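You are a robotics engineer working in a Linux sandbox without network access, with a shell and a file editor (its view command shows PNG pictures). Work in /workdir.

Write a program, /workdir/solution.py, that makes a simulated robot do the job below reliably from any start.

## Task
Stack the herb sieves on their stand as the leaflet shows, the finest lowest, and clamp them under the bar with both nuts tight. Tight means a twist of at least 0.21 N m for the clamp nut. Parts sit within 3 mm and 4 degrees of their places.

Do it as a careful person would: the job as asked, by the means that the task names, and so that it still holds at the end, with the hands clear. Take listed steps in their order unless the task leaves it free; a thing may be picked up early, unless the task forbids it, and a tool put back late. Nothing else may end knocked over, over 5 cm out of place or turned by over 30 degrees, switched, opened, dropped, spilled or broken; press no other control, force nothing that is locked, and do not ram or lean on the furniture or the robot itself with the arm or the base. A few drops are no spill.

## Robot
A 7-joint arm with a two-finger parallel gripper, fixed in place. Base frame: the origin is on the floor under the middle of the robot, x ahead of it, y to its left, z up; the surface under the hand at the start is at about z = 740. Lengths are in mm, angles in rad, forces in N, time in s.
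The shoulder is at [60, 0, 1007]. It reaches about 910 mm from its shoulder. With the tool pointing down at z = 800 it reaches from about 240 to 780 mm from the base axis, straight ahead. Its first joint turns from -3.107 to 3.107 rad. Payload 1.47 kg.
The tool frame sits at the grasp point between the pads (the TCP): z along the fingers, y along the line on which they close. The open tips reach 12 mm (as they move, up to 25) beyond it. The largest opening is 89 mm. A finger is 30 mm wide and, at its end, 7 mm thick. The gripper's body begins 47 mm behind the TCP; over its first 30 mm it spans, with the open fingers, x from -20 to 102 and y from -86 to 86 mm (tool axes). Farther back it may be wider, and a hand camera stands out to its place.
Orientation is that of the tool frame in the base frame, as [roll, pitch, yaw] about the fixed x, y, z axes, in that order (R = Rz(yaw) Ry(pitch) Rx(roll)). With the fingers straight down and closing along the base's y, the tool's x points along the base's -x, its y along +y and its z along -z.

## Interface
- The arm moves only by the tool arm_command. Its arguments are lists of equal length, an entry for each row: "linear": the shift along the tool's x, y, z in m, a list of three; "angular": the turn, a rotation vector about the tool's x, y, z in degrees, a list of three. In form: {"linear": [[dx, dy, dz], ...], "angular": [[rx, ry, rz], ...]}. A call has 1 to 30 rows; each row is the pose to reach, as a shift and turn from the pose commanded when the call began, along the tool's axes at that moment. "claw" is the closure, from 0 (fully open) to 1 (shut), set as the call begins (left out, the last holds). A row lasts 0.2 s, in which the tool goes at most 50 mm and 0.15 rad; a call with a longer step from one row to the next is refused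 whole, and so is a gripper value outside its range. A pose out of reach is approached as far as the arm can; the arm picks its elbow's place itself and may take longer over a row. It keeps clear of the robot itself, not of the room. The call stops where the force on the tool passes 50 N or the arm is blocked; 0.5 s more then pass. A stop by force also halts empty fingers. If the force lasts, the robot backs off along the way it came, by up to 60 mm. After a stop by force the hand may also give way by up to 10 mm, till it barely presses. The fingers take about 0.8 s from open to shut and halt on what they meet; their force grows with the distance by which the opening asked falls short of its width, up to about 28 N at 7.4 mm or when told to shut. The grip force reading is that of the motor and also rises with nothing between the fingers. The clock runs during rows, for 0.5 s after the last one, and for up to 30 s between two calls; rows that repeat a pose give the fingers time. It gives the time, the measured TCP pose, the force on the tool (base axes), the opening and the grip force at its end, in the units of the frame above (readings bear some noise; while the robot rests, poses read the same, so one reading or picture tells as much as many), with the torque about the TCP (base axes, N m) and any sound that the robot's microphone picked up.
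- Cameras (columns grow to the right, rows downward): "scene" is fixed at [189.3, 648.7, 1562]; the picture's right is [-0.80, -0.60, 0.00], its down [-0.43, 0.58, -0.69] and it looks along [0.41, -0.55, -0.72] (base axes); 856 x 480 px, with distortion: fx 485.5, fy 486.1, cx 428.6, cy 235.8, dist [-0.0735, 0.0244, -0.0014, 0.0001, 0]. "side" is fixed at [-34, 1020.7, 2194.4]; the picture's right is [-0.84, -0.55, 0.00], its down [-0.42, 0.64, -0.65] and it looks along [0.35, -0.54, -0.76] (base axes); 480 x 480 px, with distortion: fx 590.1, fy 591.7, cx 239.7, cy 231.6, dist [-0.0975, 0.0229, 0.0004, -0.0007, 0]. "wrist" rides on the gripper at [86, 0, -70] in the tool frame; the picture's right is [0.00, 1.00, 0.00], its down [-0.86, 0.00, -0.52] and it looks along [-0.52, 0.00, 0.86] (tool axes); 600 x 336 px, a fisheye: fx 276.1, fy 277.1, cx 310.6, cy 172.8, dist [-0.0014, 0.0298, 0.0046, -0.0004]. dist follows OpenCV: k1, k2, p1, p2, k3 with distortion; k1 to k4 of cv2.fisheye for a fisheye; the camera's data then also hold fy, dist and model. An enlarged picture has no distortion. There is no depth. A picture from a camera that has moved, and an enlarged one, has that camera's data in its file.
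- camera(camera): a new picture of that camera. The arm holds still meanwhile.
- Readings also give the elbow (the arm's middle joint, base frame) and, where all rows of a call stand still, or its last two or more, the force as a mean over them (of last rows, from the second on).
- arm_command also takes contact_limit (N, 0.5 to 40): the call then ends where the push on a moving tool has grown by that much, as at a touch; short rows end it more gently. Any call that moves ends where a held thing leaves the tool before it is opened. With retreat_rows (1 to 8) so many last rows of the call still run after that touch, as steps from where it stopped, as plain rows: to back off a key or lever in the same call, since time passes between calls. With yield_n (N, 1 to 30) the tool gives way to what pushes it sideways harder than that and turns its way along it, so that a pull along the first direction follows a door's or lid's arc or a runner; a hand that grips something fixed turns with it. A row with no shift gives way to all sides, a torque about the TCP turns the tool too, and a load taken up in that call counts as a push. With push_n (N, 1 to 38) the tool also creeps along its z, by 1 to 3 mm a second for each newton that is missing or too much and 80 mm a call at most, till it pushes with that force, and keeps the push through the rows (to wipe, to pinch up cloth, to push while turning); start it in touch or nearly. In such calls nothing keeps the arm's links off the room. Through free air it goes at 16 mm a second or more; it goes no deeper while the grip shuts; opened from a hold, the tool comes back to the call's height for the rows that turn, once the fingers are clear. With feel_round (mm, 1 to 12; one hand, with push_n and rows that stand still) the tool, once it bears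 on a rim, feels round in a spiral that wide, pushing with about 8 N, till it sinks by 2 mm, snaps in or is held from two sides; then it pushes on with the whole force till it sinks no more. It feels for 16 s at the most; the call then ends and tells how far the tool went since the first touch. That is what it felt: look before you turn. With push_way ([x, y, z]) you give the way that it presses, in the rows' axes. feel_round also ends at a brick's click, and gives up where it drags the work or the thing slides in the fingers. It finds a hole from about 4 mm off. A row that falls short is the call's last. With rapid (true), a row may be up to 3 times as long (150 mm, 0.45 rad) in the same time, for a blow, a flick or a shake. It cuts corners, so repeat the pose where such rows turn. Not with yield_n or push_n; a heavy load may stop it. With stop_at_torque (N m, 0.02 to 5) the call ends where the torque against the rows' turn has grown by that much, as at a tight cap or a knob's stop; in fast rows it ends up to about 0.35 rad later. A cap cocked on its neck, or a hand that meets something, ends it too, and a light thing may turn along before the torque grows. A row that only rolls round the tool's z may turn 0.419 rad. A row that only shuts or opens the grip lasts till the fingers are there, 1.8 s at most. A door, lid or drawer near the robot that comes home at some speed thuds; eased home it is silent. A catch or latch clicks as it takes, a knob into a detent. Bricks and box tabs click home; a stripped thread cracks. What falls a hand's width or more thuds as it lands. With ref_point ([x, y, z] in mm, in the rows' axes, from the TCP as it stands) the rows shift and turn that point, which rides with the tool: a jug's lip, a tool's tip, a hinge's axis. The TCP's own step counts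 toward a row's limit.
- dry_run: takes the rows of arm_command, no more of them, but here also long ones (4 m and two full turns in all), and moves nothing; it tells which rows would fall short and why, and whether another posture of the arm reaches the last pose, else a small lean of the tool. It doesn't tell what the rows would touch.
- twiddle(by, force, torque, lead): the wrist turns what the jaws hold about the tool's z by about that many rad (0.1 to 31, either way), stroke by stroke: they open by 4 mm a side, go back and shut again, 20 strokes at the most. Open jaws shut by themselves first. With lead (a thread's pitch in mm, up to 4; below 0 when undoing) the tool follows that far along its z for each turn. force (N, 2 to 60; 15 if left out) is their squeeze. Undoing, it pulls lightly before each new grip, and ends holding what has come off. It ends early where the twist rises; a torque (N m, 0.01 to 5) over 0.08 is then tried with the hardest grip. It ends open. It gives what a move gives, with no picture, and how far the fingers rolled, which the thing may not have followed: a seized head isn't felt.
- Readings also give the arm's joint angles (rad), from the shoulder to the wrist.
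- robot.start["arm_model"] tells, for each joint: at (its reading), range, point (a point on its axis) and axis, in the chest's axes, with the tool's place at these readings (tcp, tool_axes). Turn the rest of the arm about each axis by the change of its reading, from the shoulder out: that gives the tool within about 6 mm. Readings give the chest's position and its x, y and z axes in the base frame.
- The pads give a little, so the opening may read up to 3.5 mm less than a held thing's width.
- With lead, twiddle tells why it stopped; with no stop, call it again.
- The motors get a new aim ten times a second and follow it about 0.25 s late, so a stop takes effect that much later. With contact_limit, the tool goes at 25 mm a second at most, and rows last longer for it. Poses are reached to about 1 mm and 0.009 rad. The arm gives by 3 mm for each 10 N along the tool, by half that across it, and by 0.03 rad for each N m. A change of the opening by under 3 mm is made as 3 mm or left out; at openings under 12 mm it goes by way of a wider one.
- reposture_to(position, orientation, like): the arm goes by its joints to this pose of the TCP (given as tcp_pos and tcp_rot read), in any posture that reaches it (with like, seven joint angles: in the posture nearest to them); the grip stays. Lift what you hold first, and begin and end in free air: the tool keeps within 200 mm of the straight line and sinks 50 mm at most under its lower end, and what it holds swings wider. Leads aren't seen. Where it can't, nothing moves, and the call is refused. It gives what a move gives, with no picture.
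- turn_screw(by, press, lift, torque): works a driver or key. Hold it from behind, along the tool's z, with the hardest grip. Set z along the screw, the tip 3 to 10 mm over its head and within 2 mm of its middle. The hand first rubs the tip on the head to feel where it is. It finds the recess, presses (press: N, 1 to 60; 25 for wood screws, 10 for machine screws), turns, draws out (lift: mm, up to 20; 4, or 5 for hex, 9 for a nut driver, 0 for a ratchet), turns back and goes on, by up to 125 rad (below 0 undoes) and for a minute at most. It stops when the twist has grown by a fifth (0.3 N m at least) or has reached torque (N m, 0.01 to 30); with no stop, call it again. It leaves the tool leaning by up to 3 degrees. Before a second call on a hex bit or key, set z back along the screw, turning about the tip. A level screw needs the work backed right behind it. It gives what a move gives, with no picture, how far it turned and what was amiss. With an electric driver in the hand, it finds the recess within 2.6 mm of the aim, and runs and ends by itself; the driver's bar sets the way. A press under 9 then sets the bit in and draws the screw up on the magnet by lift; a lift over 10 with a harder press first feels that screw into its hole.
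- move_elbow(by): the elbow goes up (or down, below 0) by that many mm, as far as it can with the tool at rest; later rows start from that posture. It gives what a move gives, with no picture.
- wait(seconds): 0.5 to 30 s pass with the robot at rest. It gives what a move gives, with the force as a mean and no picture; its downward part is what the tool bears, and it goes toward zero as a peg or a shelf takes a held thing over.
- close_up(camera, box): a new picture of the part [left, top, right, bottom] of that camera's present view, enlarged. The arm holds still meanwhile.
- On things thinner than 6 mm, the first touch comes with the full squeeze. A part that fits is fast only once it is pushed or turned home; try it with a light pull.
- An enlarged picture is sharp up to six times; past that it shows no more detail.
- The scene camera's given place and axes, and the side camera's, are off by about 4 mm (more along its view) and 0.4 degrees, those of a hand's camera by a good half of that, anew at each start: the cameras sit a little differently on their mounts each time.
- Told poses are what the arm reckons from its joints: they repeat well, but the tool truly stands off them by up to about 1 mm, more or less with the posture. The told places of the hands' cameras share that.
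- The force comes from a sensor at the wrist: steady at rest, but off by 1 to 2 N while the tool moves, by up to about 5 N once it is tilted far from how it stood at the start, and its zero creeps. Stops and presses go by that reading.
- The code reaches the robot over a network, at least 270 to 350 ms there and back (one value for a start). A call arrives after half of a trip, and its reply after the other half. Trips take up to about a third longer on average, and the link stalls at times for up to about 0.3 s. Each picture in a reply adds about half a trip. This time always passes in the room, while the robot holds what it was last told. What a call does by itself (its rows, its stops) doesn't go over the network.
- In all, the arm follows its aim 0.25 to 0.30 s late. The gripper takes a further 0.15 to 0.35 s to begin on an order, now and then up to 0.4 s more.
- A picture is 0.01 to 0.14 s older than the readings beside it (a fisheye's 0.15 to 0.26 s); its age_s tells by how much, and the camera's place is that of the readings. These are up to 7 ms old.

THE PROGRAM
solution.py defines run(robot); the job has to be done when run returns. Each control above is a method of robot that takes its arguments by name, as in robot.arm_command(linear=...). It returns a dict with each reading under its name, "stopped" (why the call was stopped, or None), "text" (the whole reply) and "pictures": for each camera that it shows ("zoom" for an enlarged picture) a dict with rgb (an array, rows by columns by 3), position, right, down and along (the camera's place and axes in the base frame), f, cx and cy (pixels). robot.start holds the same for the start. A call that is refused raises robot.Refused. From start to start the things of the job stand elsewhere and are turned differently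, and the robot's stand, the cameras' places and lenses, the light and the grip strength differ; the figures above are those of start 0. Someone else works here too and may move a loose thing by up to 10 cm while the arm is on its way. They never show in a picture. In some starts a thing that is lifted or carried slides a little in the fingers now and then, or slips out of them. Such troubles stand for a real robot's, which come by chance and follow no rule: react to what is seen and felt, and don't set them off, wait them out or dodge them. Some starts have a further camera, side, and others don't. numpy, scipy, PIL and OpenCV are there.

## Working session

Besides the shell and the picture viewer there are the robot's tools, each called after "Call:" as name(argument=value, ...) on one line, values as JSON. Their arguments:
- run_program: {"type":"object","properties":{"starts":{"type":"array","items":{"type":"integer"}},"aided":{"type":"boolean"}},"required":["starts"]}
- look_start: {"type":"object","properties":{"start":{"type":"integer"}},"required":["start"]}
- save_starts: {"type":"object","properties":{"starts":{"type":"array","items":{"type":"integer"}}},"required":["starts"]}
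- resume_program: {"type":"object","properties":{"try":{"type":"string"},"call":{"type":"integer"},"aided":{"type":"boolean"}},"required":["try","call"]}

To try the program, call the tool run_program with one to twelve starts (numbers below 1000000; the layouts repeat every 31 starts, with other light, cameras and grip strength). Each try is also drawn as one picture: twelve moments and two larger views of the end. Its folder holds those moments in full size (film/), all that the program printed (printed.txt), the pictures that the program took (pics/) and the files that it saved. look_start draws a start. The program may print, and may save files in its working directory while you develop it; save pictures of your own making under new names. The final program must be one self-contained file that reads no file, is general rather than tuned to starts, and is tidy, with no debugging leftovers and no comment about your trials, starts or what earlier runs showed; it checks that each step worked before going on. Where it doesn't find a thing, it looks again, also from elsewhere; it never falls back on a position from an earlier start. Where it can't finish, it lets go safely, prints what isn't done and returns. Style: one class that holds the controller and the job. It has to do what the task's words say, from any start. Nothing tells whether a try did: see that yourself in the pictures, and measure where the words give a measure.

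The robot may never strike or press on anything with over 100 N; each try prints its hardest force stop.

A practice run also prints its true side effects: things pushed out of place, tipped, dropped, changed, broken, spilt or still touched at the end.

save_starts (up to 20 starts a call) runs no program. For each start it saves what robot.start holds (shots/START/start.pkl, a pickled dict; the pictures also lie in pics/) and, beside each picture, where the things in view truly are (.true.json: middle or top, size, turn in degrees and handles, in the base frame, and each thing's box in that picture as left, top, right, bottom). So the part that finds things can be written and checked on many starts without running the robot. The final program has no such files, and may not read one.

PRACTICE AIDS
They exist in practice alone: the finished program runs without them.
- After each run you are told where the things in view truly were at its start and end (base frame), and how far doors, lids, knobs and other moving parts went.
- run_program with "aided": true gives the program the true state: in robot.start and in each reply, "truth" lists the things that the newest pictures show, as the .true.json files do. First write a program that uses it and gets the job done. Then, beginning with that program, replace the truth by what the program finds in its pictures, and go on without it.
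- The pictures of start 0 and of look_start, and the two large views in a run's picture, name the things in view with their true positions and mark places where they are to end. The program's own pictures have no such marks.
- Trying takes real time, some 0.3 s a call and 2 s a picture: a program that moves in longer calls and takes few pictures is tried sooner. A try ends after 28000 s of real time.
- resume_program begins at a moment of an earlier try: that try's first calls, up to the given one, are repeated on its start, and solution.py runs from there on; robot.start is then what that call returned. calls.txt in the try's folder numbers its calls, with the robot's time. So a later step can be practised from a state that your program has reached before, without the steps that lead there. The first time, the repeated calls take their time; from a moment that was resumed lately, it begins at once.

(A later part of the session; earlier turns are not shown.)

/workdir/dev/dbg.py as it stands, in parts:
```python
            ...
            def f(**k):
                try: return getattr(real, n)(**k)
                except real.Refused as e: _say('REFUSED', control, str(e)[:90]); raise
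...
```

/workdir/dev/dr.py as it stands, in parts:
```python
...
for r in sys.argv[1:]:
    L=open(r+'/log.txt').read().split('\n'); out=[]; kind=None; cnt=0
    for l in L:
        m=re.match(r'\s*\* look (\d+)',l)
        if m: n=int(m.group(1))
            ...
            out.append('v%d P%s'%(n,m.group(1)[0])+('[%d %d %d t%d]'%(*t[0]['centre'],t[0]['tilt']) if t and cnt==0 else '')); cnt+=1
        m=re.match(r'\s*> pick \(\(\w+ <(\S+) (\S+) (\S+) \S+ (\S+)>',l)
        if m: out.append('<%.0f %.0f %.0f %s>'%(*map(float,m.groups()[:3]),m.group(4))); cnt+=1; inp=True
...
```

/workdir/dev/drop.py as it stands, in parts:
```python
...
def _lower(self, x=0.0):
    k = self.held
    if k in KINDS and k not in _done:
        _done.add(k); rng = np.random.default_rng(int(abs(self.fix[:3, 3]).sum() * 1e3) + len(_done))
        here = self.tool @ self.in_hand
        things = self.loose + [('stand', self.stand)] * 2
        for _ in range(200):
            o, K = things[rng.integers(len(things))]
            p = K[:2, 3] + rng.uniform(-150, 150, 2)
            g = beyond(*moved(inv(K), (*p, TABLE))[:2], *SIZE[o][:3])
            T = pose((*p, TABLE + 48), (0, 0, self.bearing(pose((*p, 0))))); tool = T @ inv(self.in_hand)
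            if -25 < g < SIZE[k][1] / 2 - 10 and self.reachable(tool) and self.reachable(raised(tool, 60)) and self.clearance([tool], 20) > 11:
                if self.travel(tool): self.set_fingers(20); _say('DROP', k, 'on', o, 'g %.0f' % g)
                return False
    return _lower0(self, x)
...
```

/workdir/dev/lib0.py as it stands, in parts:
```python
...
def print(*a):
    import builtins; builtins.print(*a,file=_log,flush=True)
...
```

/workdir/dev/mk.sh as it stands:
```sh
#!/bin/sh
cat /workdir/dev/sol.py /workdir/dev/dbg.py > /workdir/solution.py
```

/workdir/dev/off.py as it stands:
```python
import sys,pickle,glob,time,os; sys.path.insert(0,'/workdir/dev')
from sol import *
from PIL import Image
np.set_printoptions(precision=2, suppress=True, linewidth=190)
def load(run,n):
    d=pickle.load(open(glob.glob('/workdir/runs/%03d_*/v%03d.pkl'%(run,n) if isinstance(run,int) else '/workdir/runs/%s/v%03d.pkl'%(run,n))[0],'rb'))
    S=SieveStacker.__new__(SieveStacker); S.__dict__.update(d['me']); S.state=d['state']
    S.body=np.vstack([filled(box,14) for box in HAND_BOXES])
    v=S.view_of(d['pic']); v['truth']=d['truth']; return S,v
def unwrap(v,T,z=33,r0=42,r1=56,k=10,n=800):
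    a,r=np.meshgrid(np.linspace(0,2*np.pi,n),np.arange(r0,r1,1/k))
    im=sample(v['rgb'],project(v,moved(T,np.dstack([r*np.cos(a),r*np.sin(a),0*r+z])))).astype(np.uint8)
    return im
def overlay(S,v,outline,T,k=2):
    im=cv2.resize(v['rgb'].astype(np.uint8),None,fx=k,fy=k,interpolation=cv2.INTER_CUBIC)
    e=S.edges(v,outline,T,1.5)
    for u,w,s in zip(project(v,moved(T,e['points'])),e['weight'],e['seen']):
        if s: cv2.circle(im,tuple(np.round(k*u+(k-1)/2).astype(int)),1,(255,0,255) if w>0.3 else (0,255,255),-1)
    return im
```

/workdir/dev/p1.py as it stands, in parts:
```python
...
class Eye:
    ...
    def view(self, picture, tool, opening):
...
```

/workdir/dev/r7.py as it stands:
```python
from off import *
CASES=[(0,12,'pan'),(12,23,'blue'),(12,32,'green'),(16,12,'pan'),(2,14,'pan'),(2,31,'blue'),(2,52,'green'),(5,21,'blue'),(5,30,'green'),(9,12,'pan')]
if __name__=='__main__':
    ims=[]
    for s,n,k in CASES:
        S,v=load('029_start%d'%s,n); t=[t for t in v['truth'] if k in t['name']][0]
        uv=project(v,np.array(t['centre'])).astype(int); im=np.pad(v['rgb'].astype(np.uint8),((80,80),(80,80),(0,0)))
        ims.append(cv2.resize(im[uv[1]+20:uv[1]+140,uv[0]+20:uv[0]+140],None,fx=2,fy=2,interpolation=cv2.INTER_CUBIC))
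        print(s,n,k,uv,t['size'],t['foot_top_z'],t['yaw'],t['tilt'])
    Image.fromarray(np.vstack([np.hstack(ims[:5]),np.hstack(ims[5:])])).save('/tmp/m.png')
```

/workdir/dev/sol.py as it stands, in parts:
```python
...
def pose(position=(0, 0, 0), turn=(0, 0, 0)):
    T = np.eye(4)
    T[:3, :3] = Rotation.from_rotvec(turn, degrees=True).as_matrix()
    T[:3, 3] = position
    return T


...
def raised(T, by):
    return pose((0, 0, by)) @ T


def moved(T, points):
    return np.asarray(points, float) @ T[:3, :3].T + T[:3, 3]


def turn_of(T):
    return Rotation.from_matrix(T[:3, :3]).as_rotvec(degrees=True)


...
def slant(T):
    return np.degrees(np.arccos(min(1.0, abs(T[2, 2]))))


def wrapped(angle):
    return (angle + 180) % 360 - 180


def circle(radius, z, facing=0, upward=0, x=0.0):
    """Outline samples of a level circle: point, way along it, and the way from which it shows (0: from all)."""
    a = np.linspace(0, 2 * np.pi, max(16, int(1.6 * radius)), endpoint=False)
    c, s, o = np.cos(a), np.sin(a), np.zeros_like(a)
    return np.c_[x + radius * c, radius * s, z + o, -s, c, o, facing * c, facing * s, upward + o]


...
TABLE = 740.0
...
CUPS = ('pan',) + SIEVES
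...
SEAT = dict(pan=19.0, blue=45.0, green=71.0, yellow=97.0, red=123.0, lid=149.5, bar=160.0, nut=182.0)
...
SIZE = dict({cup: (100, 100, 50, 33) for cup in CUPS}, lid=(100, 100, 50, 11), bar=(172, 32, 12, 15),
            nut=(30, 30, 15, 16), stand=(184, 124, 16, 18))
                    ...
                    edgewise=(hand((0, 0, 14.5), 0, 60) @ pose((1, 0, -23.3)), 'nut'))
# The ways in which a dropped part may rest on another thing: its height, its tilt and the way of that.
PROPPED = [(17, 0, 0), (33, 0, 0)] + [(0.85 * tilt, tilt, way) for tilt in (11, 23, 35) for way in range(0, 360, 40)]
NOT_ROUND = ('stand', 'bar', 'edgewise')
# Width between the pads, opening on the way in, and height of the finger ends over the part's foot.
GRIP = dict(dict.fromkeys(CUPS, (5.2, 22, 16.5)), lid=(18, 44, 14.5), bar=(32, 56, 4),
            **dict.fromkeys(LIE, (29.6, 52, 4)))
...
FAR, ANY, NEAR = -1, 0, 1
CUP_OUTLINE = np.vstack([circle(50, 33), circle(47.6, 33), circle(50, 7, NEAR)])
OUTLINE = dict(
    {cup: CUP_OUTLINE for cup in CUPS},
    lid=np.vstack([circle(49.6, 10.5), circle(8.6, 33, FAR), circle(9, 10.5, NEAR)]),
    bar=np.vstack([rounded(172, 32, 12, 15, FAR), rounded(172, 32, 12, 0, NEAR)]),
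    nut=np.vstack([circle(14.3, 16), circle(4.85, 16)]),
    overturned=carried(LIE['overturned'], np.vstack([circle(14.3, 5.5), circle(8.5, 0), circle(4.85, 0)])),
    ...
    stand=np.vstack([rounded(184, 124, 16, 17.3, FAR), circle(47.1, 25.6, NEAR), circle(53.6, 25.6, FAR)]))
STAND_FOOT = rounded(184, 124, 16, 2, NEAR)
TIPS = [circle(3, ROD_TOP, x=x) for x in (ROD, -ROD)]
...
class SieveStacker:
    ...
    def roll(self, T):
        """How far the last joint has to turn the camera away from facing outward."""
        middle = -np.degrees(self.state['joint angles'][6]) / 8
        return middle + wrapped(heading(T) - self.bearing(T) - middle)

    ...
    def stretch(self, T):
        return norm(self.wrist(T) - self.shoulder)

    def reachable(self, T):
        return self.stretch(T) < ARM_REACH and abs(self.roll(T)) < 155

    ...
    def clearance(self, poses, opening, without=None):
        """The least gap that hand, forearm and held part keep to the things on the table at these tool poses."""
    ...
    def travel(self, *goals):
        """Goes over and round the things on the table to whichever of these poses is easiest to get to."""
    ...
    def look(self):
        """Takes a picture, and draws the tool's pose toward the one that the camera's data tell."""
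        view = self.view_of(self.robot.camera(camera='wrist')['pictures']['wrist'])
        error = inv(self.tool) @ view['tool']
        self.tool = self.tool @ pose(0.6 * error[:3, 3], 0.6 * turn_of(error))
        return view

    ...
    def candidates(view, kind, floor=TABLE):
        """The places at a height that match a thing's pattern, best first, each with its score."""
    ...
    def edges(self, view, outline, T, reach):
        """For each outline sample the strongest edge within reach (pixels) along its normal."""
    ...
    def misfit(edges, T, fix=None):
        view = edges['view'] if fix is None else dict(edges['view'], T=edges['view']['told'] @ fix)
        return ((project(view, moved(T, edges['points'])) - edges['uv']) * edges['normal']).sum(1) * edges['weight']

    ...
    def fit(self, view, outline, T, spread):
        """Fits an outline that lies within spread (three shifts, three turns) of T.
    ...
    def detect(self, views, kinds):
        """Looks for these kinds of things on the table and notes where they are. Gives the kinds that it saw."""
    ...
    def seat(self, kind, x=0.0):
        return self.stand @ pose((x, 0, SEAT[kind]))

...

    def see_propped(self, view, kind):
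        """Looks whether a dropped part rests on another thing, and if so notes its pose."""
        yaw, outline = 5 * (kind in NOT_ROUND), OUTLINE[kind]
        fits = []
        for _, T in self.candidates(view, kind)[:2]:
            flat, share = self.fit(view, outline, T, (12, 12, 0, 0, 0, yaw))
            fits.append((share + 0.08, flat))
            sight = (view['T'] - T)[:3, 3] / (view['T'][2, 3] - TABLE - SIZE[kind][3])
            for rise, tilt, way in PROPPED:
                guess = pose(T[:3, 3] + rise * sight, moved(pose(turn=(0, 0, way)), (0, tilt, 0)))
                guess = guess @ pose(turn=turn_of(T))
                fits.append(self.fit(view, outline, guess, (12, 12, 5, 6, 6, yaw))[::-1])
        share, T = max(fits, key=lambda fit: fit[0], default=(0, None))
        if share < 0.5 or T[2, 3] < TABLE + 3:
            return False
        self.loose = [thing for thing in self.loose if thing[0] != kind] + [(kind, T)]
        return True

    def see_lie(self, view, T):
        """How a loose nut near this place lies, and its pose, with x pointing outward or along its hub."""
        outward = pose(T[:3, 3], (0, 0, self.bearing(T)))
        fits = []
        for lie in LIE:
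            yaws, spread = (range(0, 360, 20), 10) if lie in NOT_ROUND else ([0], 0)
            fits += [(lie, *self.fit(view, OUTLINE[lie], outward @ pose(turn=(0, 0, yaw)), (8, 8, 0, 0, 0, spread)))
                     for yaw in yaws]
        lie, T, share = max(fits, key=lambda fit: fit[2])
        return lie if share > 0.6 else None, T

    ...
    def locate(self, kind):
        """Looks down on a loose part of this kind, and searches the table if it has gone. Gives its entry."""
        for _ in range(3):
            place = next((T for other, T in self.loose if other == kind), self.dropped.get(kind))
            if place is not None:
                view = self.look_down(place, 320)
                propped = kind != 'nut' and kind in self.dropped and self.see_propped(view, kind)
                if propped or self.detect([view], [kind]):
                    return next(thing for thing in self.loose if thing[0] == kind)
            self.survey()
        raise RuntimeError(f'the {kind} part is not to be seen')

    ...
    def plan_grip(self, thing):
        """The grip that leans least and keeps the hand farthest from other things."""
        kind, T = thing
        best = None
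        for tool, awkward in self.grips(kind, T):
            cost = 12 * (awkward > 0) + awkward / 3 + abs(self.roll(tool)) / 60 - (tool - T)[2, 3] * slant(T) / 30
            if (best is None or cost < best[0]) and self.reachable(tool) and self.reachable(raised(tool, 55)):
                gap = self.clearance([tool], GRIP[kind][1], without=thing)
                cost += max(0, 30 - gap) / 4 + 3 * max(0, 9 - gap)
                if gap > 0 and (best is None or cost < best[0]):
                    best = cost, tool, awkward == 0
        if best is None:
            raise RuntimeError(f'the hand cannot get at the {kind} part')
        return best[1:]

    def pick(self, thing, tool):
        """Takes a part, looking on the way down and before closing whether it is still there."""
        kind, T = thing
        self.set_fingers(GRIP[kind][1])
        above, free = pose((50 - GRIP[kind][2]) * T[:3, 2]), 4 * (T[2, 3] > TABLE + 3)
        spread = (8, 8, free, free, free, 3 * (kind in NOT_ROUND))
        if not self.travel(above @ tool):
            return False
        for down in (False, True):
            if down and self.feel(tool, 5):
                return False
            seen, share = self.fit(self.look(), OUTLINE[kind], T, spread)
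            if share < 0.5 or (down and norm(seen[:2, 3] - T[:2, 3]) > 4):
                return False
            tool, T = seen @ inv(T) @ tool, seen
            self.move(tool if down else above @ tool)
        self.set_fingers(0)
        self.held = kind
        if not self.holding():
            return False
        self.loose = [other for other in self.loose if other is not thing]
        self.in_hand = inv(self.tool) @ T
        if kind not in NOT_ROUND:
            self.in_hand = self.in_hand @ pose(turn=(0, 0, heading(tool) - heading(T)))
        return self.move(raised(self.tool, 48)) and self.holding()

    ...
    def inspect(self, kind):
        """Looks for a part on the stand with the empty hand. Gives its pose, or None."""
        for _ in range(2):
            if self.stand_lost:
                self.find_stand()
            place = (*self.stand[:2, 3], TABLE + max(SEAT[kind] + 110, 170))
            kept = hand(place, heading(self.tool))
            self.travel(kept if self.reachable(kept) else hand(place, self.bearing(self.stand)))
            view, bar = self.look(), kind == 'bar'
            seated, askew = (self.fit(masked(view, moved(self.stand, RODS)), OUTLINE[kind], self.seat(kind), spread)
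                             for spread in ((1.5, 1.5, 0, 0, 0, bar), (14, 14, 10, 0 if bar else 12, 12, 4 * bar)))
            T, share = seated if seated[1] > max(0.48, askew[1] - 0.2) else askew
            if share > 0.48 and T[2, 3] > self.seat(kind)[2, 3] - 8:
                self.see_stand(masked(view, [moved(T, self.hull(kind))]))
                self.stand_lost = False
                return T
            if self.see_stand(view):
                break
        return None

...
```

View /tmp/m.png

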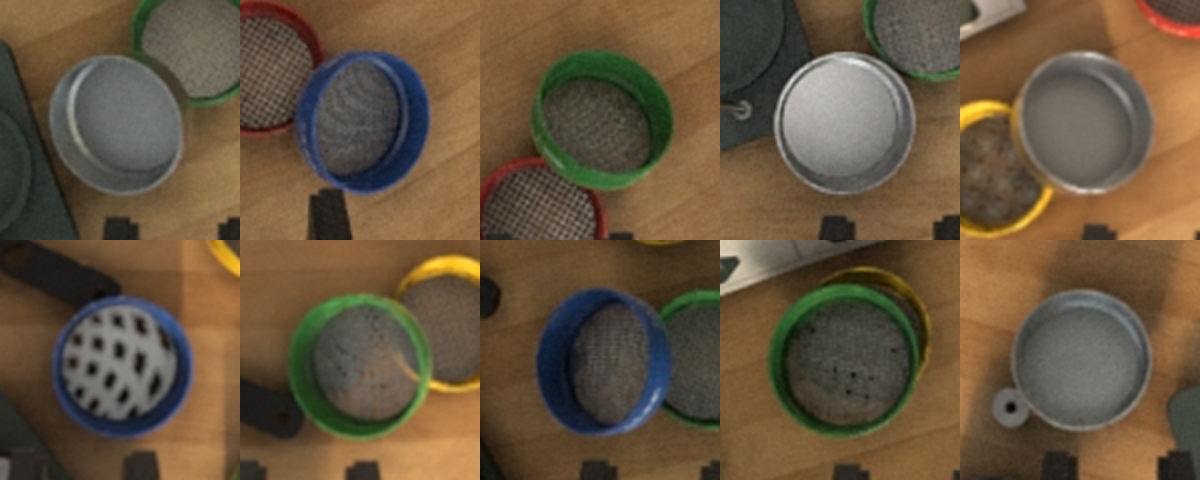

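```bash
cd /workdir/dev && cat > r8.py <<'E'
from off import *
import re
for kind in ('pan','blue','red'):
    acc={}
    for r in sorted(glob.glob('/workdir/runs/028_*'))[:8]:
        run=os.path.basename(r); L=open(r+'/log.txt').read().split('\n'); on=False; views=[]
        for l in L:
            m=re.match(r'\s*\* look (\d+)',l)
            if m: n=int(m.group(1))
            if re.match(r'\s*> pick \(\('+kind,l): on=True; views=[n]
            if on and m: views.append(n)
            if on and '< pick True' in l: break
        _,_=None,None
        S,v=load(run,views[1]); T=[T for k,T in S.loose if k==kind][0]; T=S.fit(v,OUTLINE[kind],T,(8,8,0,0,0,0))[0]
        for n in views[:2]:
            S,v=load(run,n)
            Tn=S.fit(v,OUTLINE[kind],T,(3,3,0,0,0,0))[0]
            for rr in np.arange(41,48.1,1):
                for z in range(0,15,2):
                    e=S.edges(v,circle(rr,z,FAR),Tn,1.5); c=np.exp(-(S.misfit(e,Tn)/(e['weight']+1e-6)/.8)**2)
                    acc.setdefault((n==views[0],rr,z),[]).append((c*e['weight']).sum()/e['seen'].sum())
    print(kind)
    for z in range(0,15,2): print('%2d'%z,' '.join('%3d'%(100*np.mean(acc[True,rr,z])) for rr in np.arange(41,48.1,1)),' | ',' '.join('%3d'%(100*np.mean(acc[False,rr,z])) for rr in np.arange(41,48.1,1)))
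E
python3 r8.py
```

```text
pan
 0   6  29  74  71  28   6  13  44  |   19  11  14  28  44  24  13  14
 2   8  36  79  65  21   4  18  50  |    9  11  40  35  18  14  14  26
 4  11  44  82  57  14   5  24  55  |   20  31  20  21  17  27  39  18
 6  16  52  82  48   9   7  31  56  |   17  14  17  40  46  11   7  20
 8  21  59  80  38   6  11  38  55  |   11  17  83  16   3   4  12  34
10  27  65  74  30   5  17  42  53  |   48  42  19   2   2  11  69  34
12  34  68  66  23   7  23  42  51  |   19  20   9   6  34  52  20   7
14  40  68  58  18  11  28  40  51  |   15  20  36  26  20  26  12  15
blue
 0   5  32  83  73  25   8   9  16  |   28  17  15  41  46  27  13  15
 2  10  42  85  64  20   5   9  17  |   17  11  62  36  14  13  19  24
 4  15  51  86  55  14   3  10  20  |   33  42  33  14  18  28  34  16
 6  20  61  83  43   8   4  14  20  |   25  21  18  41  42  11   7  19
 8  28  69  74  33   6   7  16  18  |   14  25  77  14   5   8  10  41
10  39  70  63  25   6  10  15  16  |   52  43  18   5   5  14  68  24
12  46  65  54  22   8  12  13  13  |   23  22  11  10  35  39  24  15
14  49  59  49  21   9  11  10  13  |   18  24  33  24  19  25  25  24
red
 0  25  52  70  55  39  40  37  28  |   33  29  35  47  29  20  31  28
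 2  42  56  58  52  47  35  23  22  |   27  24  53  35  19  31  21  20
 4  44  51  60  58  36  18  18  34  |   28  39  43  24  40  11  17  24
 6  43  59  66  43  17  12  32  52  |   33  39  27  55  13   5  15  28
 8  54  66  50  21  10  29  52  49  |   37  28  72  15   3   3  23  58
10  61  50  29  15  27  47  47  27  |   33  54  34   5   3   9  64  28
12  47  32  24  31  43  40  27  16  |   45  35  16   6  13  38  44  16
14  32  29  37  45  35  22  16  14  |   31  24  19  14  29  30  33  20
```

```bash
cd /workdir/dev && cat > r9.py <<'E'
from off import *
from r7 import CASES
from multiprocessing import Pool
def propped(S,view,kind,outline):
    yaw=0; height=SIZE[kind][3]; fits=[]
    for _,T in S.candidates(view,kind)[:1]:
        top=raised(T,height); sight=(view['T']-top)[:3,3]/(view['T']-top)[2,3]
        flat=S.fit(view,outline,T,(12,12,0,0,0,0))
        for rise,tilt,way in PROPPED:
            lift=rise-height*(1-np.cos(np.radians(tilt)))
            guess=pose(top[:3,3]+lift*sight,moved(pose(turn=(0,0,way)),(0,tilt,0)))@pose((0,0,-height),turn_of(T))
            fits.append(S.fit(view,outline,guess,(8,8,4,6,6,yaw)))
    return flat,sorted(fits,key=lambda f:-f[1])
def job(c):
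    s,n,k=c
    S,v=load('029_start%d'%s,n); t=[t for t in v['truth'] if k in t['name']][0]; out='%d %d %s t%d'%(s,n,k,t['tilt'])
    for O in (np.vstack([CUP_OUTLINE,circle(43,8,FAR),circle(43,2,FAR)]),np.vstack([circle(50,33),circle(50,7,NEAR),circle(43,5,FAR)])):
        t0=time.process_time(); flat,F=propped(S,v,k,O)
        out+=' || flat %.2f '%flat[1]+' '.join('%s s%.0f q%.2f'%(np.round(moved(T,[0,0,16.5])-t['centre']).astype(int).tolist(),slant(T),q) for T,q in F[:1])
    return out+' %.1fs'%(time.process_time()-t0)
if __name__=='__main__':
    with Pool(4) as P:
        for x in P.map(job,CASES+[(12,14,'pan'),(5,12,'pan')]): print(x)
E
OMP_NUM_THREADS=1 python3 r9.py
```

```text
0 12 pan t27 || flat 0.49 [155, 390, -32] s1 q0.57 || flat 0.39 [152, 379, -24] s5 q0.49 1.9s
12 23 blue t26 || flat 0.45 [0, -1, -1] s27 q0.75 || flat 0.50 [1, -1, 0] s30 q0.85 1.9s
12 32 green t24 || flat 0.47 [1, -1, -1] s25 q0.76 || flat 0.62 [1, 0, -3] s27 q0.87 1.9s
16 12 pan t17 || flat 0.48 [238, 432, -25] s1 q0.57 || flat 0.40 [232, 417, -16] s5 q0.53 2.0s
2 14 pan t28 || flat 0.45 [-1, 1, 0] s28 q0.62 || flat 0.56 [0, 2, -4] s31 q0.74 2.0s
2 31 blue t11 || flat 0.58 [-2, 1, 3] s10 q0.68 || flat 0.56 [-2, 1, 2] s10 q0.94 1.9s
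2 52 green t28 || flat 0.42 [-1, 1, -2] s28 q0.67 || flat 0.48 [0, 0, -6] s29 q0.80 2.0s
5 21 blue t30 || flat 0.46 [-1, -1, 1] s32 q0.71 || flat 0.48 [-1, -1, -1] s34 q0.85 2.1s
5 30 green t0 || flat 0.51 [0, -1, -1] s1 q0.70 || flat 0.60 [1, -1, -4] s1 q0.91 2.0s
9 12 pan t6 || flat 0.64 [0, 1, 2] s6 q0.73 || flat 0.68 [2, 1, -9] s7 q0.85 2.0s
12 14 pan t0 || flat 0.84 [1, -1, 1] s1 q0.82 || flat 0.91 [1, -1, 2] s1 q0.93 1.8s
5 12 pan t0 || flat 0.40 [70, 246, -15] s2 q0.53 || flat 0.39 [73, 252, -24] s1 q0.67 1.9s
```

```bash
cd /workdir && python3 - <<'E'
p='dev/sol.py'; s=open(p).read()
def rep(a,b):
    global s
    assert s.count(a)==1,(s.count(a),a)
    s=s.replace(a,b)
a=s.index("    def see_propped"); b=s.index("    def see_lie")
s=s[:a]+'''    def see_propped(self, view, kind):
        """Looks whether a dropped part rests on another thing, and if so notes its pose."""
        others = [thing for thing in self.loose if thing[0] != kind]
        outline, height, yaw = DEEP_OUTLINE[kind], SIZE[kind][3], 5 * (kind in NOT_ROUND)
        places = [T for _, T in self.candidates(view, kind) if all(norm((T - K)[:2, 3]) > 12 for _, K in others)]
        fits = []
        for T in places[:2]:
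            flat, share = self.fit(view, outline, T, (12, 12, 0, 0, 0, yaw))
            fits.append((flat, share + 0.04))
            top = raised(T, height)[:3, 3]
            sight = (view['T'][:3, 3] - top) / (view['T'][2, 3] - top[2])
            for rise, tilt, way in PROPPED:
                tilted = pose(top + rise * sight, moved(pose(turn=(0, 0, way)), (0, tilt, 0)))
                fits.append(self.fit(view, outline, tilted @ pose((0, 0, -height), turn_of(T)), (8, 8, 4, 6, 6, yaw)))
        T, share = max(fits, key=lambda fit: fit[1], default=(None, 0))
        if share < 0.5 or not propped(T):
            return False
        self.loose = others + [(kind, T)]
        return True

'''+s[b:]
rep('''# The ways in which a dropped part may rest on another thing: its height, its tilt and the way of that.
PROPPED = [(17, 0, 0), (33, 0, 0)] + [(0.85 * tilt, tilt, way) for tilt in (11, 23, 35) for way in range(0, 360, 40)]
''','''# The ways in which a dropped part may rest on another thing: the rise of its top, its tilt and the way of that.
PROPPED = [(17, 0, 0), (33, 0, 0)] + [(0.7 * tilt, tilt, way) for tilt in (11, 23, 35) for way in range(0, 360, 40)]
''')
rep('''STAND_FOOT = ''','''# With its floor, the outline of a cup also tells its tilt.
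DEEP_OUTLINE = dict(OUTLINE, **dict.fromkeys(CUPS, np.vstack([CUP_OUTLINE, circle(43, 8, FAR), circle(43, 2, FAR)])))
STAND_FOOT = ''')
rep('''def wrapped(angle):''','''def propped(T):
    """Whether a thing at this pose stands off the table."""
    return T[2, 3] > TABLE + 3


def wrapped(angle):''')
rep('''                propped = kind != 'nut' and kind in self.dropped and self.see_propped(view, kind)
                if propped or self.detect([view], [kind]):
''','''                fallen = kind in self.dropped and kind != 'nut'
                if (fallen and self.see_propped(view, kind)) or self.detect([view], [kind]):
''')
rep('''        above, free = pose((50 - GRIP[kind][2]) * T[:3, 2]), 4 * (T[2, 3] > TABLE + 3)
        spread = (8, 8, free, free, free, 3 * (kind in NOT_ROUND))
''','''        above = pose((50 - GRIP[kind][2]) * T[:3, 2])
        outline, free = (DEEP_OUTLINE[kind], 4) if propped(T) else (OUTLINE[kind], 0)
''')
rep('''            seen, share = self.fit(self.look(), OUTLINE[kind], T, spread)
''','''            seen, share = self.fit(self.look(), outline, T, (8, 8, free, free, free, 3 * (kind in NOT_ROUND)))
''')
open(p,'w').write(s)
E
cd dev; cat > r10.py <<'E'
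from off import *
from r7 import CASES
from replay import f
from multiprocessing import Pool
def job(c):
    s,n,k=c
    S,v=load('029_start%d'%s,n); t=[t for t in v['truth'] if k in t['name']][0]; out='%d %d %s t%d'%(s,n,k,t['tilt'])
    ok=S.see_propped(v,k)
    if not ok: return out+' flat'
    th=S.loose[-1]; T=th[1]; out+=' %s s%.0f'%(np.round(moved(T,[0,0,16.5])-t['centre']).astype(int).tolist(),slant(T))
    tool,plain=S.plan_grip(th); ab=pose(33.5*T[:3,2])@tool; S.state['opening']=22
    out+=' %s %s gap %.0f above: gap %.0f stretch %.0f roll %.0f'%(f(tool),plain,S.clearance([tool],22,th),S.clearance([ab],22),S.stretch(ab),S.roll(ab))
    S.move=lambda *a,**k:True
    try: S.travel(ab)
    except RuntimeError as e: out+=str(e)
    return out
if __name__=='__main__':
    with Pool(4) as P:
        for x in P.map(job,CASES+[(12,14,'pan'),(5,12,'pan')]): print(x)
E
OMP_NUM_THREADS=1 python3 r10.py; cd ..; grep -n "plan_grip" runs/029_start12/log.txt | tail -1; tail -12 runs/029_start12/log.txt | head -8 | cut -c1-150
```

```text
0 12 pan t27 [1, -1, -1] s25 <552.4 -188.3 816.5 y24.5 s25.2> True gap 12 above: gap 17 stretch 371 roll 44
12 23 blue t26 [0, -1, -1] s27 <535.4 -313.4 815.8 y-48.7 s26.6> True gap 13 above: gap 17 stretch 462 roll -14
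12 32 green t24 [1, -1, -1] s25 <626.2 -333.3 815.7 y5.7 s24.5> False gap 11 above: gap 16 stretch 649 roll 37there is no free way for the arm
16 12 pan t17 [0, -1, -1] s17 <490.3 -6.6 805.0 y-61.1 s16.8> True gap 14 above: gap 17 stretch 305 roll -59
2 14 pan t28 [-1, 1, 0] s28 <671.5 -188.3 819.7 y-3.9 s27.5> True gap 16 above: gap 17 stretch 608 roll 15
2 31 blue t11 [-2, 1, 3] s10 <558.2 -70.4 791.7 y12.6 s9.5> True gap 32 above: gap 17 stretch 388 roll 21
2 52 green t28 [-1, 1, -3] s28 <653.5 -93.3 817.7 y20.4 s28.4> True gap 13 above: gap 17 stretch 480 roll 28
5 21 blue t30 [-1, -1, 1] s32 <577.6 -115.1 823.6 y-9.3 s31.8> True gap 19 above: gap 17 stretch 482 roll 1
5 30 green t0 [0, -1, -1] s1 <705.1 -98.3 813.5 y-12.8 s1.0> True gap 15 above: gap 17 stretch 588 roll -4
9 12 pan t6 [0, 1, 2] s6 <646.2 223.3 788.1 y-27.0 s6.0> True gap 32 above: gap 17 stretch 571 roll -48
12 14 pan t0 flat
5 12 pan t0 flat
330:    < plan_grip (<625.8 -333.2 815.1 y5.8 s24.0> False) 
      > see_propped (view32 green) t=242
      < see_propped True 
    < locate (green <624.4 -359.8 756.5 y0.7 s24.7>) 
    > plan_grip ((green <624.4 -359.8 756.5 y0.7 s24.7>)) t=242
    < plan_grip (<625.8 -333.2 815.1 y5.8 s24.0> False) 
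    > pick ((green <624.4 -359.8 756.5 y0.7 s24.7>) <625.8 -333.2 815.1 y5.8 s24.0>) t=242
      . arm_c 2 {'claw': 0.752808988764045} <571.7 -295.4 1059.4 y-30.0 s30.9> rd [-0.4  0.3 -0.3] F [-0.2, 0.4, -0.1] T [-0.04, -0.02, -0.01] op 22.0
      > travel (<632.7 -345.4 845.5 y5.8 s24.0>) t=248
```

```bash
cd /workdir && python3 - <<'E'
p='dev/sol.py'; s=open(p).read()
def rep(a,b):
    global s
    assert s.count(a)==1,(s.count(a),a)
    s=s.replace(a,b)
rep('''            if (best is None or cost < best[0]) and self.reachable(tool) and self.reachable(raised(tool, 55)):
''','''            stations = tool, raised(tool, 55), pose(35 * T[:3, 2]) @ tool
            if (best is None or cost < best[0]) and all(map(self.reachable, stations)):
''')
open(p,'w').write(s)
E
sed -i "s/^_lower0 = .*/_lower0 = SieveStacker.lower; _done = set(); KINDS = CUPS + ('lid', 'bar'); LAST = 'bar'/" dev/drop.py; sh dev/mk.sh; cat dev/drop.py >> solution.py; awk 'length>120{print FILENAME":"FNR": "length": "$0}' dev/sol.py
```

```text
(no output)
```

Call:
run_program(starts=[0,2,5,9,12,16], aided=true)

```text
start 0: the program ran to its end; ended at 522 s after 308 calls; force stops 0; side effects: none; picture: runs/030_start0/film.png
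truly, at the start (base frame, mm): sieve stand middle [554.0, -31.0, 832.0], turned 179.0 degrees; catch pan middle [424.0, -387.0, 756.0], turned 154.0 degrees; blue sieve middle [733.0, 399.0, 756.0], turned 49.0 degrees; green sieve middle [573.0, -225.0, 756.0], turned -90.0 degrees; yellow sieve middle [706.0, -224.0, 756.0], turned -80.0 degrees; red sieve middle [797.0, -423.0, 756.0], turned -132.0 degrees; sieve lid middle [700.0, 245.0, 756.0], turned 19.0 degrees; clamp bar middle [602.0, 128.0, 747.0], turned -14.0 degrees; clamp nut middle [453.0, 368.0, 748.0], turned 105.0 degrees; clamp nut middle [539.0, 449.0, 748.0], turned 139.0 degrees
truly, at the end (base frame, mm): sieve stand middle [554.0, -31.0, 832.0], turned 179.0 degrees; catch pan middle [554.0, -31.0, 775.0], turned -146.0 degrees; blue sieve middle [554.0, -31.0, 801.0], turned -54.0 degrees; green sieve middle [555.0, -31.0, 827.0], turned -69.0 degrees; yellow sieve middle [554.0, -31.0, 853.0], turned -74.0 degrees; red sieve middle [555.0, -30.0, 879.0], turned -162.0 degrees; sieve lid middle [682.0, 43.0, 766.0], turned 1.0 degrees; clamp bar middle [555.0, -31.0, 903.0], turned -1.0 degrees; clamp nut middle [453.0, 368.0, 748.0], turned 105.0 degrees; clamp nut middle [539.0, 449.0, 748.0], turned 139.0 degrees; leaflet middle [887.0, -68.0, 873.0], turned -89.0 degrees
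The pan part has got away from the fingers.
The blue part has got away from the fingers.
The green part has got away from the fingers.
The yellow part has got away from the fingers.
The red part has got away from the fingers.
Stopped: enough. Not done: tighten both nuts

start 2: the program ran to its end; ended at 568 s after 341 calls; force stops 0; side effects: none; picture: runs/030_start2/film.png
truly, at the start (base frame, mm): sieve stand middle [438.0, 66.0, 832.0], turned -141.0 degrees; catch pan middle [576.0, -336.0, 756.0], turned -168.0 degrees; blue sieve middle [435.0, 259.0, 756.0], turned 25.0 degrees; green sieve middle [447.0, -159.0, 756.0], turned -117.0 degrees; yellow sieve middle [673.0, -140.0, 756.0], turned -74.0 degrees; red sieve middle [747.0, -343.0, 756.0], turned -138.0 degrees; sieve lid middle [786.0, 313.0, 756.0], turned 161.0 degrees; clamp bar middle [638.0, 55.0, 747.0], turned 64.0 degrees; clamp nut middle [568.0, 210.0, 748.0], turned 43.0 degrees; clamp nut middle [727.0, 148.0, 748.0], turned 73.0 degrees
truly, at the end (base frame, mm): sieve stand middle [438.0, 66.0, 832.0], turned -141.0 degrees; catch pan middle [438.0, 66.0, 775.0], turned -54.0 degrees; blue sieve middle [438.0, 66.0, 801.0], turned 19.0 degrees; green sieve middle [438.0, 66.0, 827.0], turned 60.0 degrees; yellow sieve middle [438.0, 66.0, 853.0], turned -30.0 degrees; red sieve middle [439.0, 66.0, 879.0], turned -46.0 degrees; sieve lid middle [632.0, -69.0, 761.0], turned 131.0 degrees; clamp bar middle [638.0, 55.0, 747.0], turned 64.0 degrees; clamp nut middle [568.0, 210.0, 748.0], turned 43.0 degrees; clamp nut middle [727.0, 148.0, 748.0], turned 73.0 degrees
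The pan part has got away from the fingers.
The blue part has got away from the fingers.
The green part has got away from the fingers.
The yellow part has got away from the fingers.
The red part has got away from the fingers.
The lid part has got away from the fingers.
The lid part has got away from the fingers.
The lid part has got away from the fingers.
The lid part has got away from the fingers.
The lid part has got away from the fingers.
Stopped: the lid part does not sit in its place. Not done: seat the lid part, seat the bar part, tighten both nuts

start 5: the program ran to its end; ended at 611 s after 372 calls; force stops 0; side effects: none; picture: runs/030_start5/film.png
truly, at the start (base frame, mm): sieve stand middle [503.0, 74.0, 832.0], turned -162.0 degrees; catch pan middle [398.0, -257.0, 756.0], turned -143.0 degrees; blue sieve middle [496.0, 274.0, 756.0], turned 162.0 degrees; green sieve middle [567.0, -158.0, 756.0], turned -172.0 degrees; yellow sieve middle [711.0, -158.0, 756.0], turned -88.0 degrees; red sieve middle [544.0, -360.0, 756.0], turned -88.0 degrees; sieve lid middle [804.0, 244.0, 756.0], turned 76.0 degrees; clamp bar middle [695.0, 61.0, 747.0], turned -120.0 degrees; clamp nut middle [698.0, 259.0, 748.0], turned 143.0 degrees; clamp nut middle [597.0, 328.0, 748.0], turned 59.0 degrees
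truly, at the end (base frame, mm): sieve stand middle [503.0, 74.0, 832.0], turned -162.0 degrees; catch pan middle [503.0, 74.0, 775.0], turned -83.0 degrees; blue sieve middle [503.0, 73.0, 801.0], turned 178.0 degrees; green sieve middle [503.0, 74.0, 827.0], turned -136.0 degrees; yellow sieve middle [503.0, 74.0, 853.0], turned -14.0 degrees; red sieve middle [503.0, 74.0, 879.0], turned -41.0 degrees; sieve lid middle [577.0, 171.0, 769.0], turned 76.0 degrees; clamp bar middle [695.0, 61.0, 747.0], turned -120.0 degrees; clamp nut middle [698.0, 259.0, 748.0], turned 143.0 degrees; clamp nut middle [597.0, 328.0, 748.0], turned 60.0 degrees
The pan part has got away from the fingers.
The blue part has got away from the fingers.
The green part has got away from the fingers.
The yellow part has got away from the fingers.
The red part has got away from the fingers.
The lid part has got away from the fingers.
The lid part has got away from the fingers.
The lid part has got away from the fingers.
The lid part has got away from the fingers.
The lid part has got away from the fingers.
Stopped: the lid part does not sit in its place. Not done: seat the lid part, seat the bar part, tighten both nuts

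start 9: the program ran to its end; ended at 635 s after 365 calls; force stops 0; side effects: none; picture: runs/030_start9/film.png
truly, at the start (base frame, mm): sieve stand middle [567.0, 17.0, 832.0], turned 31.0 degrees; catch pan middle [371.0, -228.0, 756.0], turned 112.0 degrees; blue sieve middle [471.0, 212.0, 756.0], turned -11.0 degrees; green sieve middle [527.0, -219.0, 756.0], turned 117.0 degrees; yellow sieve middle [663.0, -200.0, 756.0], turned -1.0 degrees; red sieve middle [810.0, -390.0, 756.0], turned -116.0 degrees; sieve lid middle [665.0, 447.0, 756.0], turned -162.0 degrees; clamp bar middle [727.0, 7.0, 747.0], turned 80.0 degrees; clamp nut middle [497.0, 478.0, 748.0], turned 15.0 degrees; clamp nut middle [575.0, 224.0, 748.0], turned 123.0 degrees
truly, at the end (base frame, mm): sieve stand middle [567.0, 17.0, 832.0], turned 31.0 degrees; catch pan middle [567.0, 16.0, 775.0], turned -128.0 degrees; blue sieve middle [568.0, 17.0, 801.0], turned -6.0 degrees; green sieve middle [568.0, 17.0, 827.0], turned -172.0 degrees; yellow sieve middle [568.0, 17.0, 853.0], turned -79.0 degrees; red sieve middle [568.0, 17.0, 879.0], turned -132.0 degrees; sieve lid middle [501.0, 516.0, 767.0], turned -152.0 degrees; clamp bar middle [567.0, 17.0, 903.0], turned 31.0 degrees; clamp nut middle [498.0, 482.0, 750.0], turned 14.0 degrees; clamp nut middle [575.0, 223.0, 748.0], turned 123.0 degrees; leaflet middle [892.0, 11.0, 873.0], turned -90.0 degrees
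The pan part has got away from the fingers.
The blue part has got away from the fingers.
The green part has got away from the fingers.
The yellow part has got away from the fingers.
The red part has got away from the fingers.
The lid part has got away from the fingers.
The lid part has got away from the fingers.
The lid part has got away from the fingers.
Stopped: enough. Not done: tighten both nuts

start 12: the program ran to its end; ended at 557 s after 321 calls; force stops 0; side effects: none; picture: runs/030_start12/film.png
truly, at the start (base frame, mm): sieve stand middle [430.0, 113.0, 832.0], turned 154.0 degrees; catch pan middle [430.0, -353.0, 756.0], turned 102.0 degrees; blue sieve middle [550.0, 443.0, 756.0], turned 163.0 degrees; green sieve middle [422.0, -96.0, 756.0], turned 8.0 degrees; yellow sieve middle [706.0, -150.0, 756.0], turned -88.0 degrees; red sieve middle [583.0, -288.0, 756.0], turned -150.0 degrees; sieve lid middle [693.0, 441.0, 756.0], turned -7.0 degrees; clamp bar middle [715.0, 17.0, 747.0], turned 116.0 degrees; clamp nut middle [644.0, 271.0, 748.0], turned 122.0 degrees; clamp nut middle [720.0, 197.0, 748.0], turned 31.0 degrees
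truly, at the end (base frame, mm): sieve stand middle [430.0, 113.0, 832.0], turned 154.0 degrees; catch pan middle [431.0, 113.0, 775.0], turned -114.0 degrees; blue sieve middle [431.0, 112.0, 801.0], turned 78.0 degrees; green sieve middle [431.0, 113.0, 827.0], turned 34.0 degrees; yellow sieve middle [431.0, 113.0, 853.0], turned -33.0 degrees; red sieve middle [431.0, 113.0, 879.0], turned -131.0 degrees; sieve lid middle [709.0, -100.0, 756.0], turned -44.0 degrees; clamp bar middle [431.0, 114.0, 903.0], turned 154.0 degrees; clamp nut middle [644.0, 271.0, 748.0], turned 122.0 degrees; clamp nut middle [720.0, 197.0, 748.0], turned 31.0 degrees
The pan part has got away from the fingers.
The blue part has got away from the fingers.
The green part has got away from the fingers.
The yellow part has got away from the fingers.
The red part has got away from the fingers.
Stopped: enough. Not done: tighten both nuts

start 16: the program ran to its end; ended at 612 s after 368 calls; force stops 0; side effects: none; picture: runs/030_start16/film.png
truly, at the start (base frame, mm): sieve stand middle [545.0, 65.0, 832.0], turned -170.0 degrees; catch pan middle [496.0, -358.0, 756.0], turned 47.0 degrees; blue sieve middle [472.0, 256.0, 756.0], turned -75.0 degrees; green sieve middle [527.0, -98.0, 756.0], turned 86.0 degrees; yellow sieve middle [675.0, -103.0, 756.0], turned -104.0 degrees; red sieve middle [700.0, -240.0, 756.0], turned -6.0 degrees; sieve lid middle [702.0, 426.0, 756.0], turned 17.0 degrees; clamp bar middle [719.0, 146.0, 747.0], turned -74.0 degrees; clamp nut middle [595.0, 222.0, 748.0], turned -113.0 degrees; clamp nut middle [636.0, 310.0, 748.0], turned 78.0 degrees
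truly, at the end (base frame, mm): sieve stand middle [545.0, 65.0, 832.0], turned -170.0 degrees; catch pan middle [545.0, 65.0, 775.0], turned 95.0 degrees; blue sieve middle [546.0, 66.0, 801.0], turned 169.0 degrees; green sieve middle [546.0, 65.0, 827.0], turned 111.0 degrees; yellow sieve middle [546.0, 64.0, 853.0], turned -44.0 degrees; red sieve middle [546.0, 65.0, 879.0], turned -11.0 degrees; sieve lid middle [545.0, 64.0, 906.0], turned -1.0 degrees; clamp bar middle [546.0, 65.0, 907.0], turned 11.0 degrees; clamp nut middle [594.0, 222.0, 748.0], turned -113.0 degrees; clamp nut middle [635.0, 310.0, 748.0], turned 72.0 degrees; leaflet middle [889.0, 19.0, 873.0], turned -91.0 degrees
The pan part has got away from the fingers.
The blue part has got away from the fingers.
The green part has got away from the fingers.
The yellow part has got away from the fingers.
The red part has got away from the fingers.
The lid part has got away from the fingers.
Stopped: enough. Not done: tighten both nuts
```

```bash
cd /workdir/dev && cat > r11.py <<'E'
from off import *
import re
from multiprocessing import Pool
def job(r):
    run=os.path.basename(r); L=open(r+'/log.txt').read().split('\n'); out=[]
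    for i,l in enumerate(L):
        m=re.match(r'\s*\* look (\d+)',l)
        if m: n=int(m.group(1))
        m=re.match(r'\s*> inspect \((\w+)',l)
        if m: kind=m.group(1)
        m=re.match(r'\s*< inspect <(\S+) (\S+) (\S+)',l)
        if m:
            S,v=load(run,n); P=np.array([float(x) for x in m.groups()])
            t=[t for t in v['truth'] if kind in t['name']]
            real=bool(t) and norm(np.array(t[0]['centre'][:2])-P[:2])<10
            c=[(s,norm(K[:2,3]-P[:2])) for s,K in S.candidates(v,kind,P[2]) if norm(K[:2,3]-P[:2])<25]
            out.append((kind,real,*(c[0] if c else (0,99))))
    return out
with Pool(4) as P: R=sum(P.map(job,sorted(glob.glob('/workdir/runs/02[58]_*')+glob.glob('/workdir/runs/030_*'))),[])
for k in SEAT:
    for real in (True,False):
        x=np.array([r[2:] for r in R if r[0]==k and r[1]==real])
        if len(x): print(k,real,len(x),'score',np.sort(x[:,0])[[0,min(1,len(x)-1),len(x)//2,-1]],'dist max',x[:,1].max().round(1))
E
OMP_NUM_THREADS=1 python3 r11.py; cd ..; grep -A8 "> inspect (lid" runs/030_start0/log.txt | grep "fit" | cut -c1-140
```

```text
pan True 28 score [0.   0.   0.55 0.63] dist max 99.0
pan False 3 score [0.  0.  0.  0.4] dist max 99.0
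blue True 28 score [0.62 0.63 0.68 0.73] dist max 3.8
blue False 1 score [0 0 0 0] dist max 99
green True 28 score [0.61 0.62 0.67 0.73] dist max 4.5
yellow True 28 score [0.64 0.67 0.74 0.8 ] dist max 4.5
red True 28 score [0.68 0.68 0.72 0.77] dist max 4.0
lid True 23 score [0.81 0.83 0.84 0.86] dist max 6.8
lid False 19 score [0 0 0 0] dist max 99
bar True 26 score [0.59 0.69 0.81 0.86] dist max 10.0
    ~ fit 111 <556.4 -30.9 889.5 y-1.0 s0.1> d [1.6 1.1 0. ] [ 0.  0. -0.] q 0.44
    ~ fit 111 <552.5 -31.5 881.9 y-1.0 s1.5> d [-2.2  0.4 -7.6] [ 1.1 -1.   0. ] q 0.77
      ~ fit 494 <554.7 -31.6 740.0 y-1.2 s0.1> d [-0.3  0.2  0. ] [ 0.   0.  -0.2] q 0.81
```

```bash
cd /workdir && for r in runs/030_* runs/02[58]_*; do python3 - $r <<'E'
import sys,re,pickle,numpy as np
r=sys.argv[1]; L=open(r+'/log.txt').read().split('\n')
for i,l in enumerate(L):
    m=re.match(r'\s*\* look (\d+)',l)
    if m: n=int(m.group(1)); j=i
    m=re.match(r'\s*> inspect \((\w+)',l)
    if m: kind=m.group(1)
    m=re.match(r'\s*< inspect <(\S+) (\S+) (\S+)',l)
    if m and kind!='lid':
        t=[t for t in pickle.load(open(r+'/v%03d.pkl'%n,'rb'))['truth'] if kind in t['name']]
        if not t or np.hypot(t[0]['centre'][0]-float(m.group(1)),t[0]['centre'][1]-float(m.group(2)))>10:
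            print(r,n,kind,l.strip(),t and t[0]['centre']); print('\n'.join(x[:130] for x in L[j+1:j+3])); print([x.strip()[:60] for x in L[i:i+30] if '< pick' in x or '< stack' in x])
E
done
```

```text
runs/030_start12 11 pan < inspect <445.6 113.7 753.9 y153.8 s6.1> [590.0, -368.0, 775.0]
    ~ fit 236 <433.4 112.7 759.0 y153.9 s0.0> d [-1.7 -0.9 -0. ] [ 0. -0. -0.] q 0.30
    ~ fit 236 <445.6 113.7 753.9 y153.8 s6.1> d [-12.2  -7.2  -5.2] [-5.   3.3  0. ] q 0.49
['< pick False [ 0.  47.6 41.1] [-0. -0. -0.]']
runs/030_start12 13 pan < inspect <444.9 113.2 752.6 y154.1 s9.6> [590.0, -368.0, 775.0]
    ~ fit 236 <431.9 112.5 759.0 y154.0 s0.0> d [-0.5 -0.2  0. ] [-0.  0. -0.] q 0.28
    ~ fit 236 <444.9 113.2 752.6 y154.1 s9.6> d [-11.8  -6.5  -6.4] [ 0.6  9.6 -0. ] q 0.49
['< pick False [ 0.  47.6 41.1] [-0. -0. -0.]']
runs/030_start12 15 pan < inspect <445.0 109.5 752.9 y154.1 s6.4> [590.0, -368.0, 775.0]
    ~ fit 236 <433.0 112.7 759.0 y154.0 s0.0> d [-1.5 -1.2  0. ] [-0. -0.  0.] q 0.33
    ~ fit 236 <445.0 109.5 752.9 y154.1 s6.4> d [-13.7  -3.6  -6.1] [1.6 6.2 0. ] q 0.48
['< pick False [ 0.  47.6 41.1] [-0. -0. -0.]']
runs/030_start5 25 blue < inspect <509.7 64.6 778.0 y17.8 s10.4> [603.0, -92.0, 777.0]
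    ~ fit 236 <502.2 73.8 785.0 y17.5 s0.1> d [0.6 1.5 0. ] [ 0. -0.  0.] q 0.30
    ~ fit 236 <509.7 64.6 778.0 y17.8 s10.4> d [ 5.  -9.5 -7. ] [-9.7 -3.6  0. ] q 0.50
['< pick False [ 0.  47.6 41.1] [-0.  0. -0.]']
```

```bash
cd /workdir && python3 - <<'E'
p='dev/sol.py'; s=open(p).read()
def rep(a,b):
    global s
    assert s.count(a)==1,(s.count(a),a)
    s=s.replace(a,b)
rep('''            T, share = seated if seated[1] > max(0.48, askew[1] - 0.2) else askew
            if share > 0.48 and T[2, 3] > self.seat(kind)[2, 3] - 8:
''','''            sunk = askew[0][2, 3] < self.seat(kind)[2, 3] - 3.5
            T, share = seated if sunk or seated[1] > max(0.48, askew[1] - 0.2) else askew
            # The rim under the lid has the lid's outline, so the lid has to show its colours too.
            if kind == 'lid' and all(norm((K - T)[:2, 3]) > 15 for _, K in self.candidates(view, kind, T[2, 3])):
                share = 0
            if share > 0.48:
''')
open(p,'w').write(s)
E
sed -i "s/^_lower0 = .*/_lower0 = SieveStacker.lower; _done = set(); KINDS = ('pan', 'lid', 'bar'); LAST = 'bar'/; s/self.set_fingers(20);/self.set_fingers(GRIP[k][0] + 15);/" dev/drop.py; sh dev/mk.sh; cat dev/drop.py >> solution.py; awk 'length>120{print FILENAME":"FNR": "length": "$0}' dev/sol.py; N=30 python3 dev/dr.py runs/030_start{2,16} | cut -c1-170
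```

```text
030_start2 
  pan on bar g 31: v14 PT[576 50 773 t2] <574 50 755 s1.7> pT lT OK 
  blue on red g 38: v23 PF[689 -260 756 t0] <686 -260 740 s0.0> .58 .63 pT lT OK 
  green on bar g 23: v32 PT[688 50 765 t12] <682 52 752 s15.0> pT lT OK 
  yellow on bar g 39: v41 PT[555 -10 765 t11] <556 -9 753 s10.4> pT lT OK 
  red on nut g 21: v53 PT[561 253 766 t13] <559 249 753 s15.7> pT lT OK 
  lid on bar g 35: <436 68 883 s3.6> .72 .69 pF <437 65 885 s3.2> .70 .62 pF <436 66 886 s4.1> .67 .70 pF <436 66 886 s3.8> .67 .73 pF <437 66 885 s3.6> .69 .64 pF
030_start16 
  pan on blue g -24: v12 PT[503 247 789 t0] <503 246 772 s1.7> pT lT OK 
  blue on stand g 34: v21 PT[682 21 766 t13] <678 20 753 s16.5> pT lT OK 
  green on lid g 30: v30 PT[670 335 767 t14] <666 332 751 s16.4> pT v33 PF <482 232 740 s0.0> .77 .76 pT lT OK 
  yellow on nut g 37: v42 PT[641 242 767 t14] <639 236 751 s15.4> pT lT OK 
  red on nut g 20: v51 PT[630 189 766 t12] <627 189 750 s16.6> pT lT OK 
  lid on bar g 8: <546 64 887 s5.3> .72 .71 pF v66 PT <710 92 750 s16.5> .87 .85 pT v69 PF <674 -87 740 s0.0> .82 .78 pT lT OK
```

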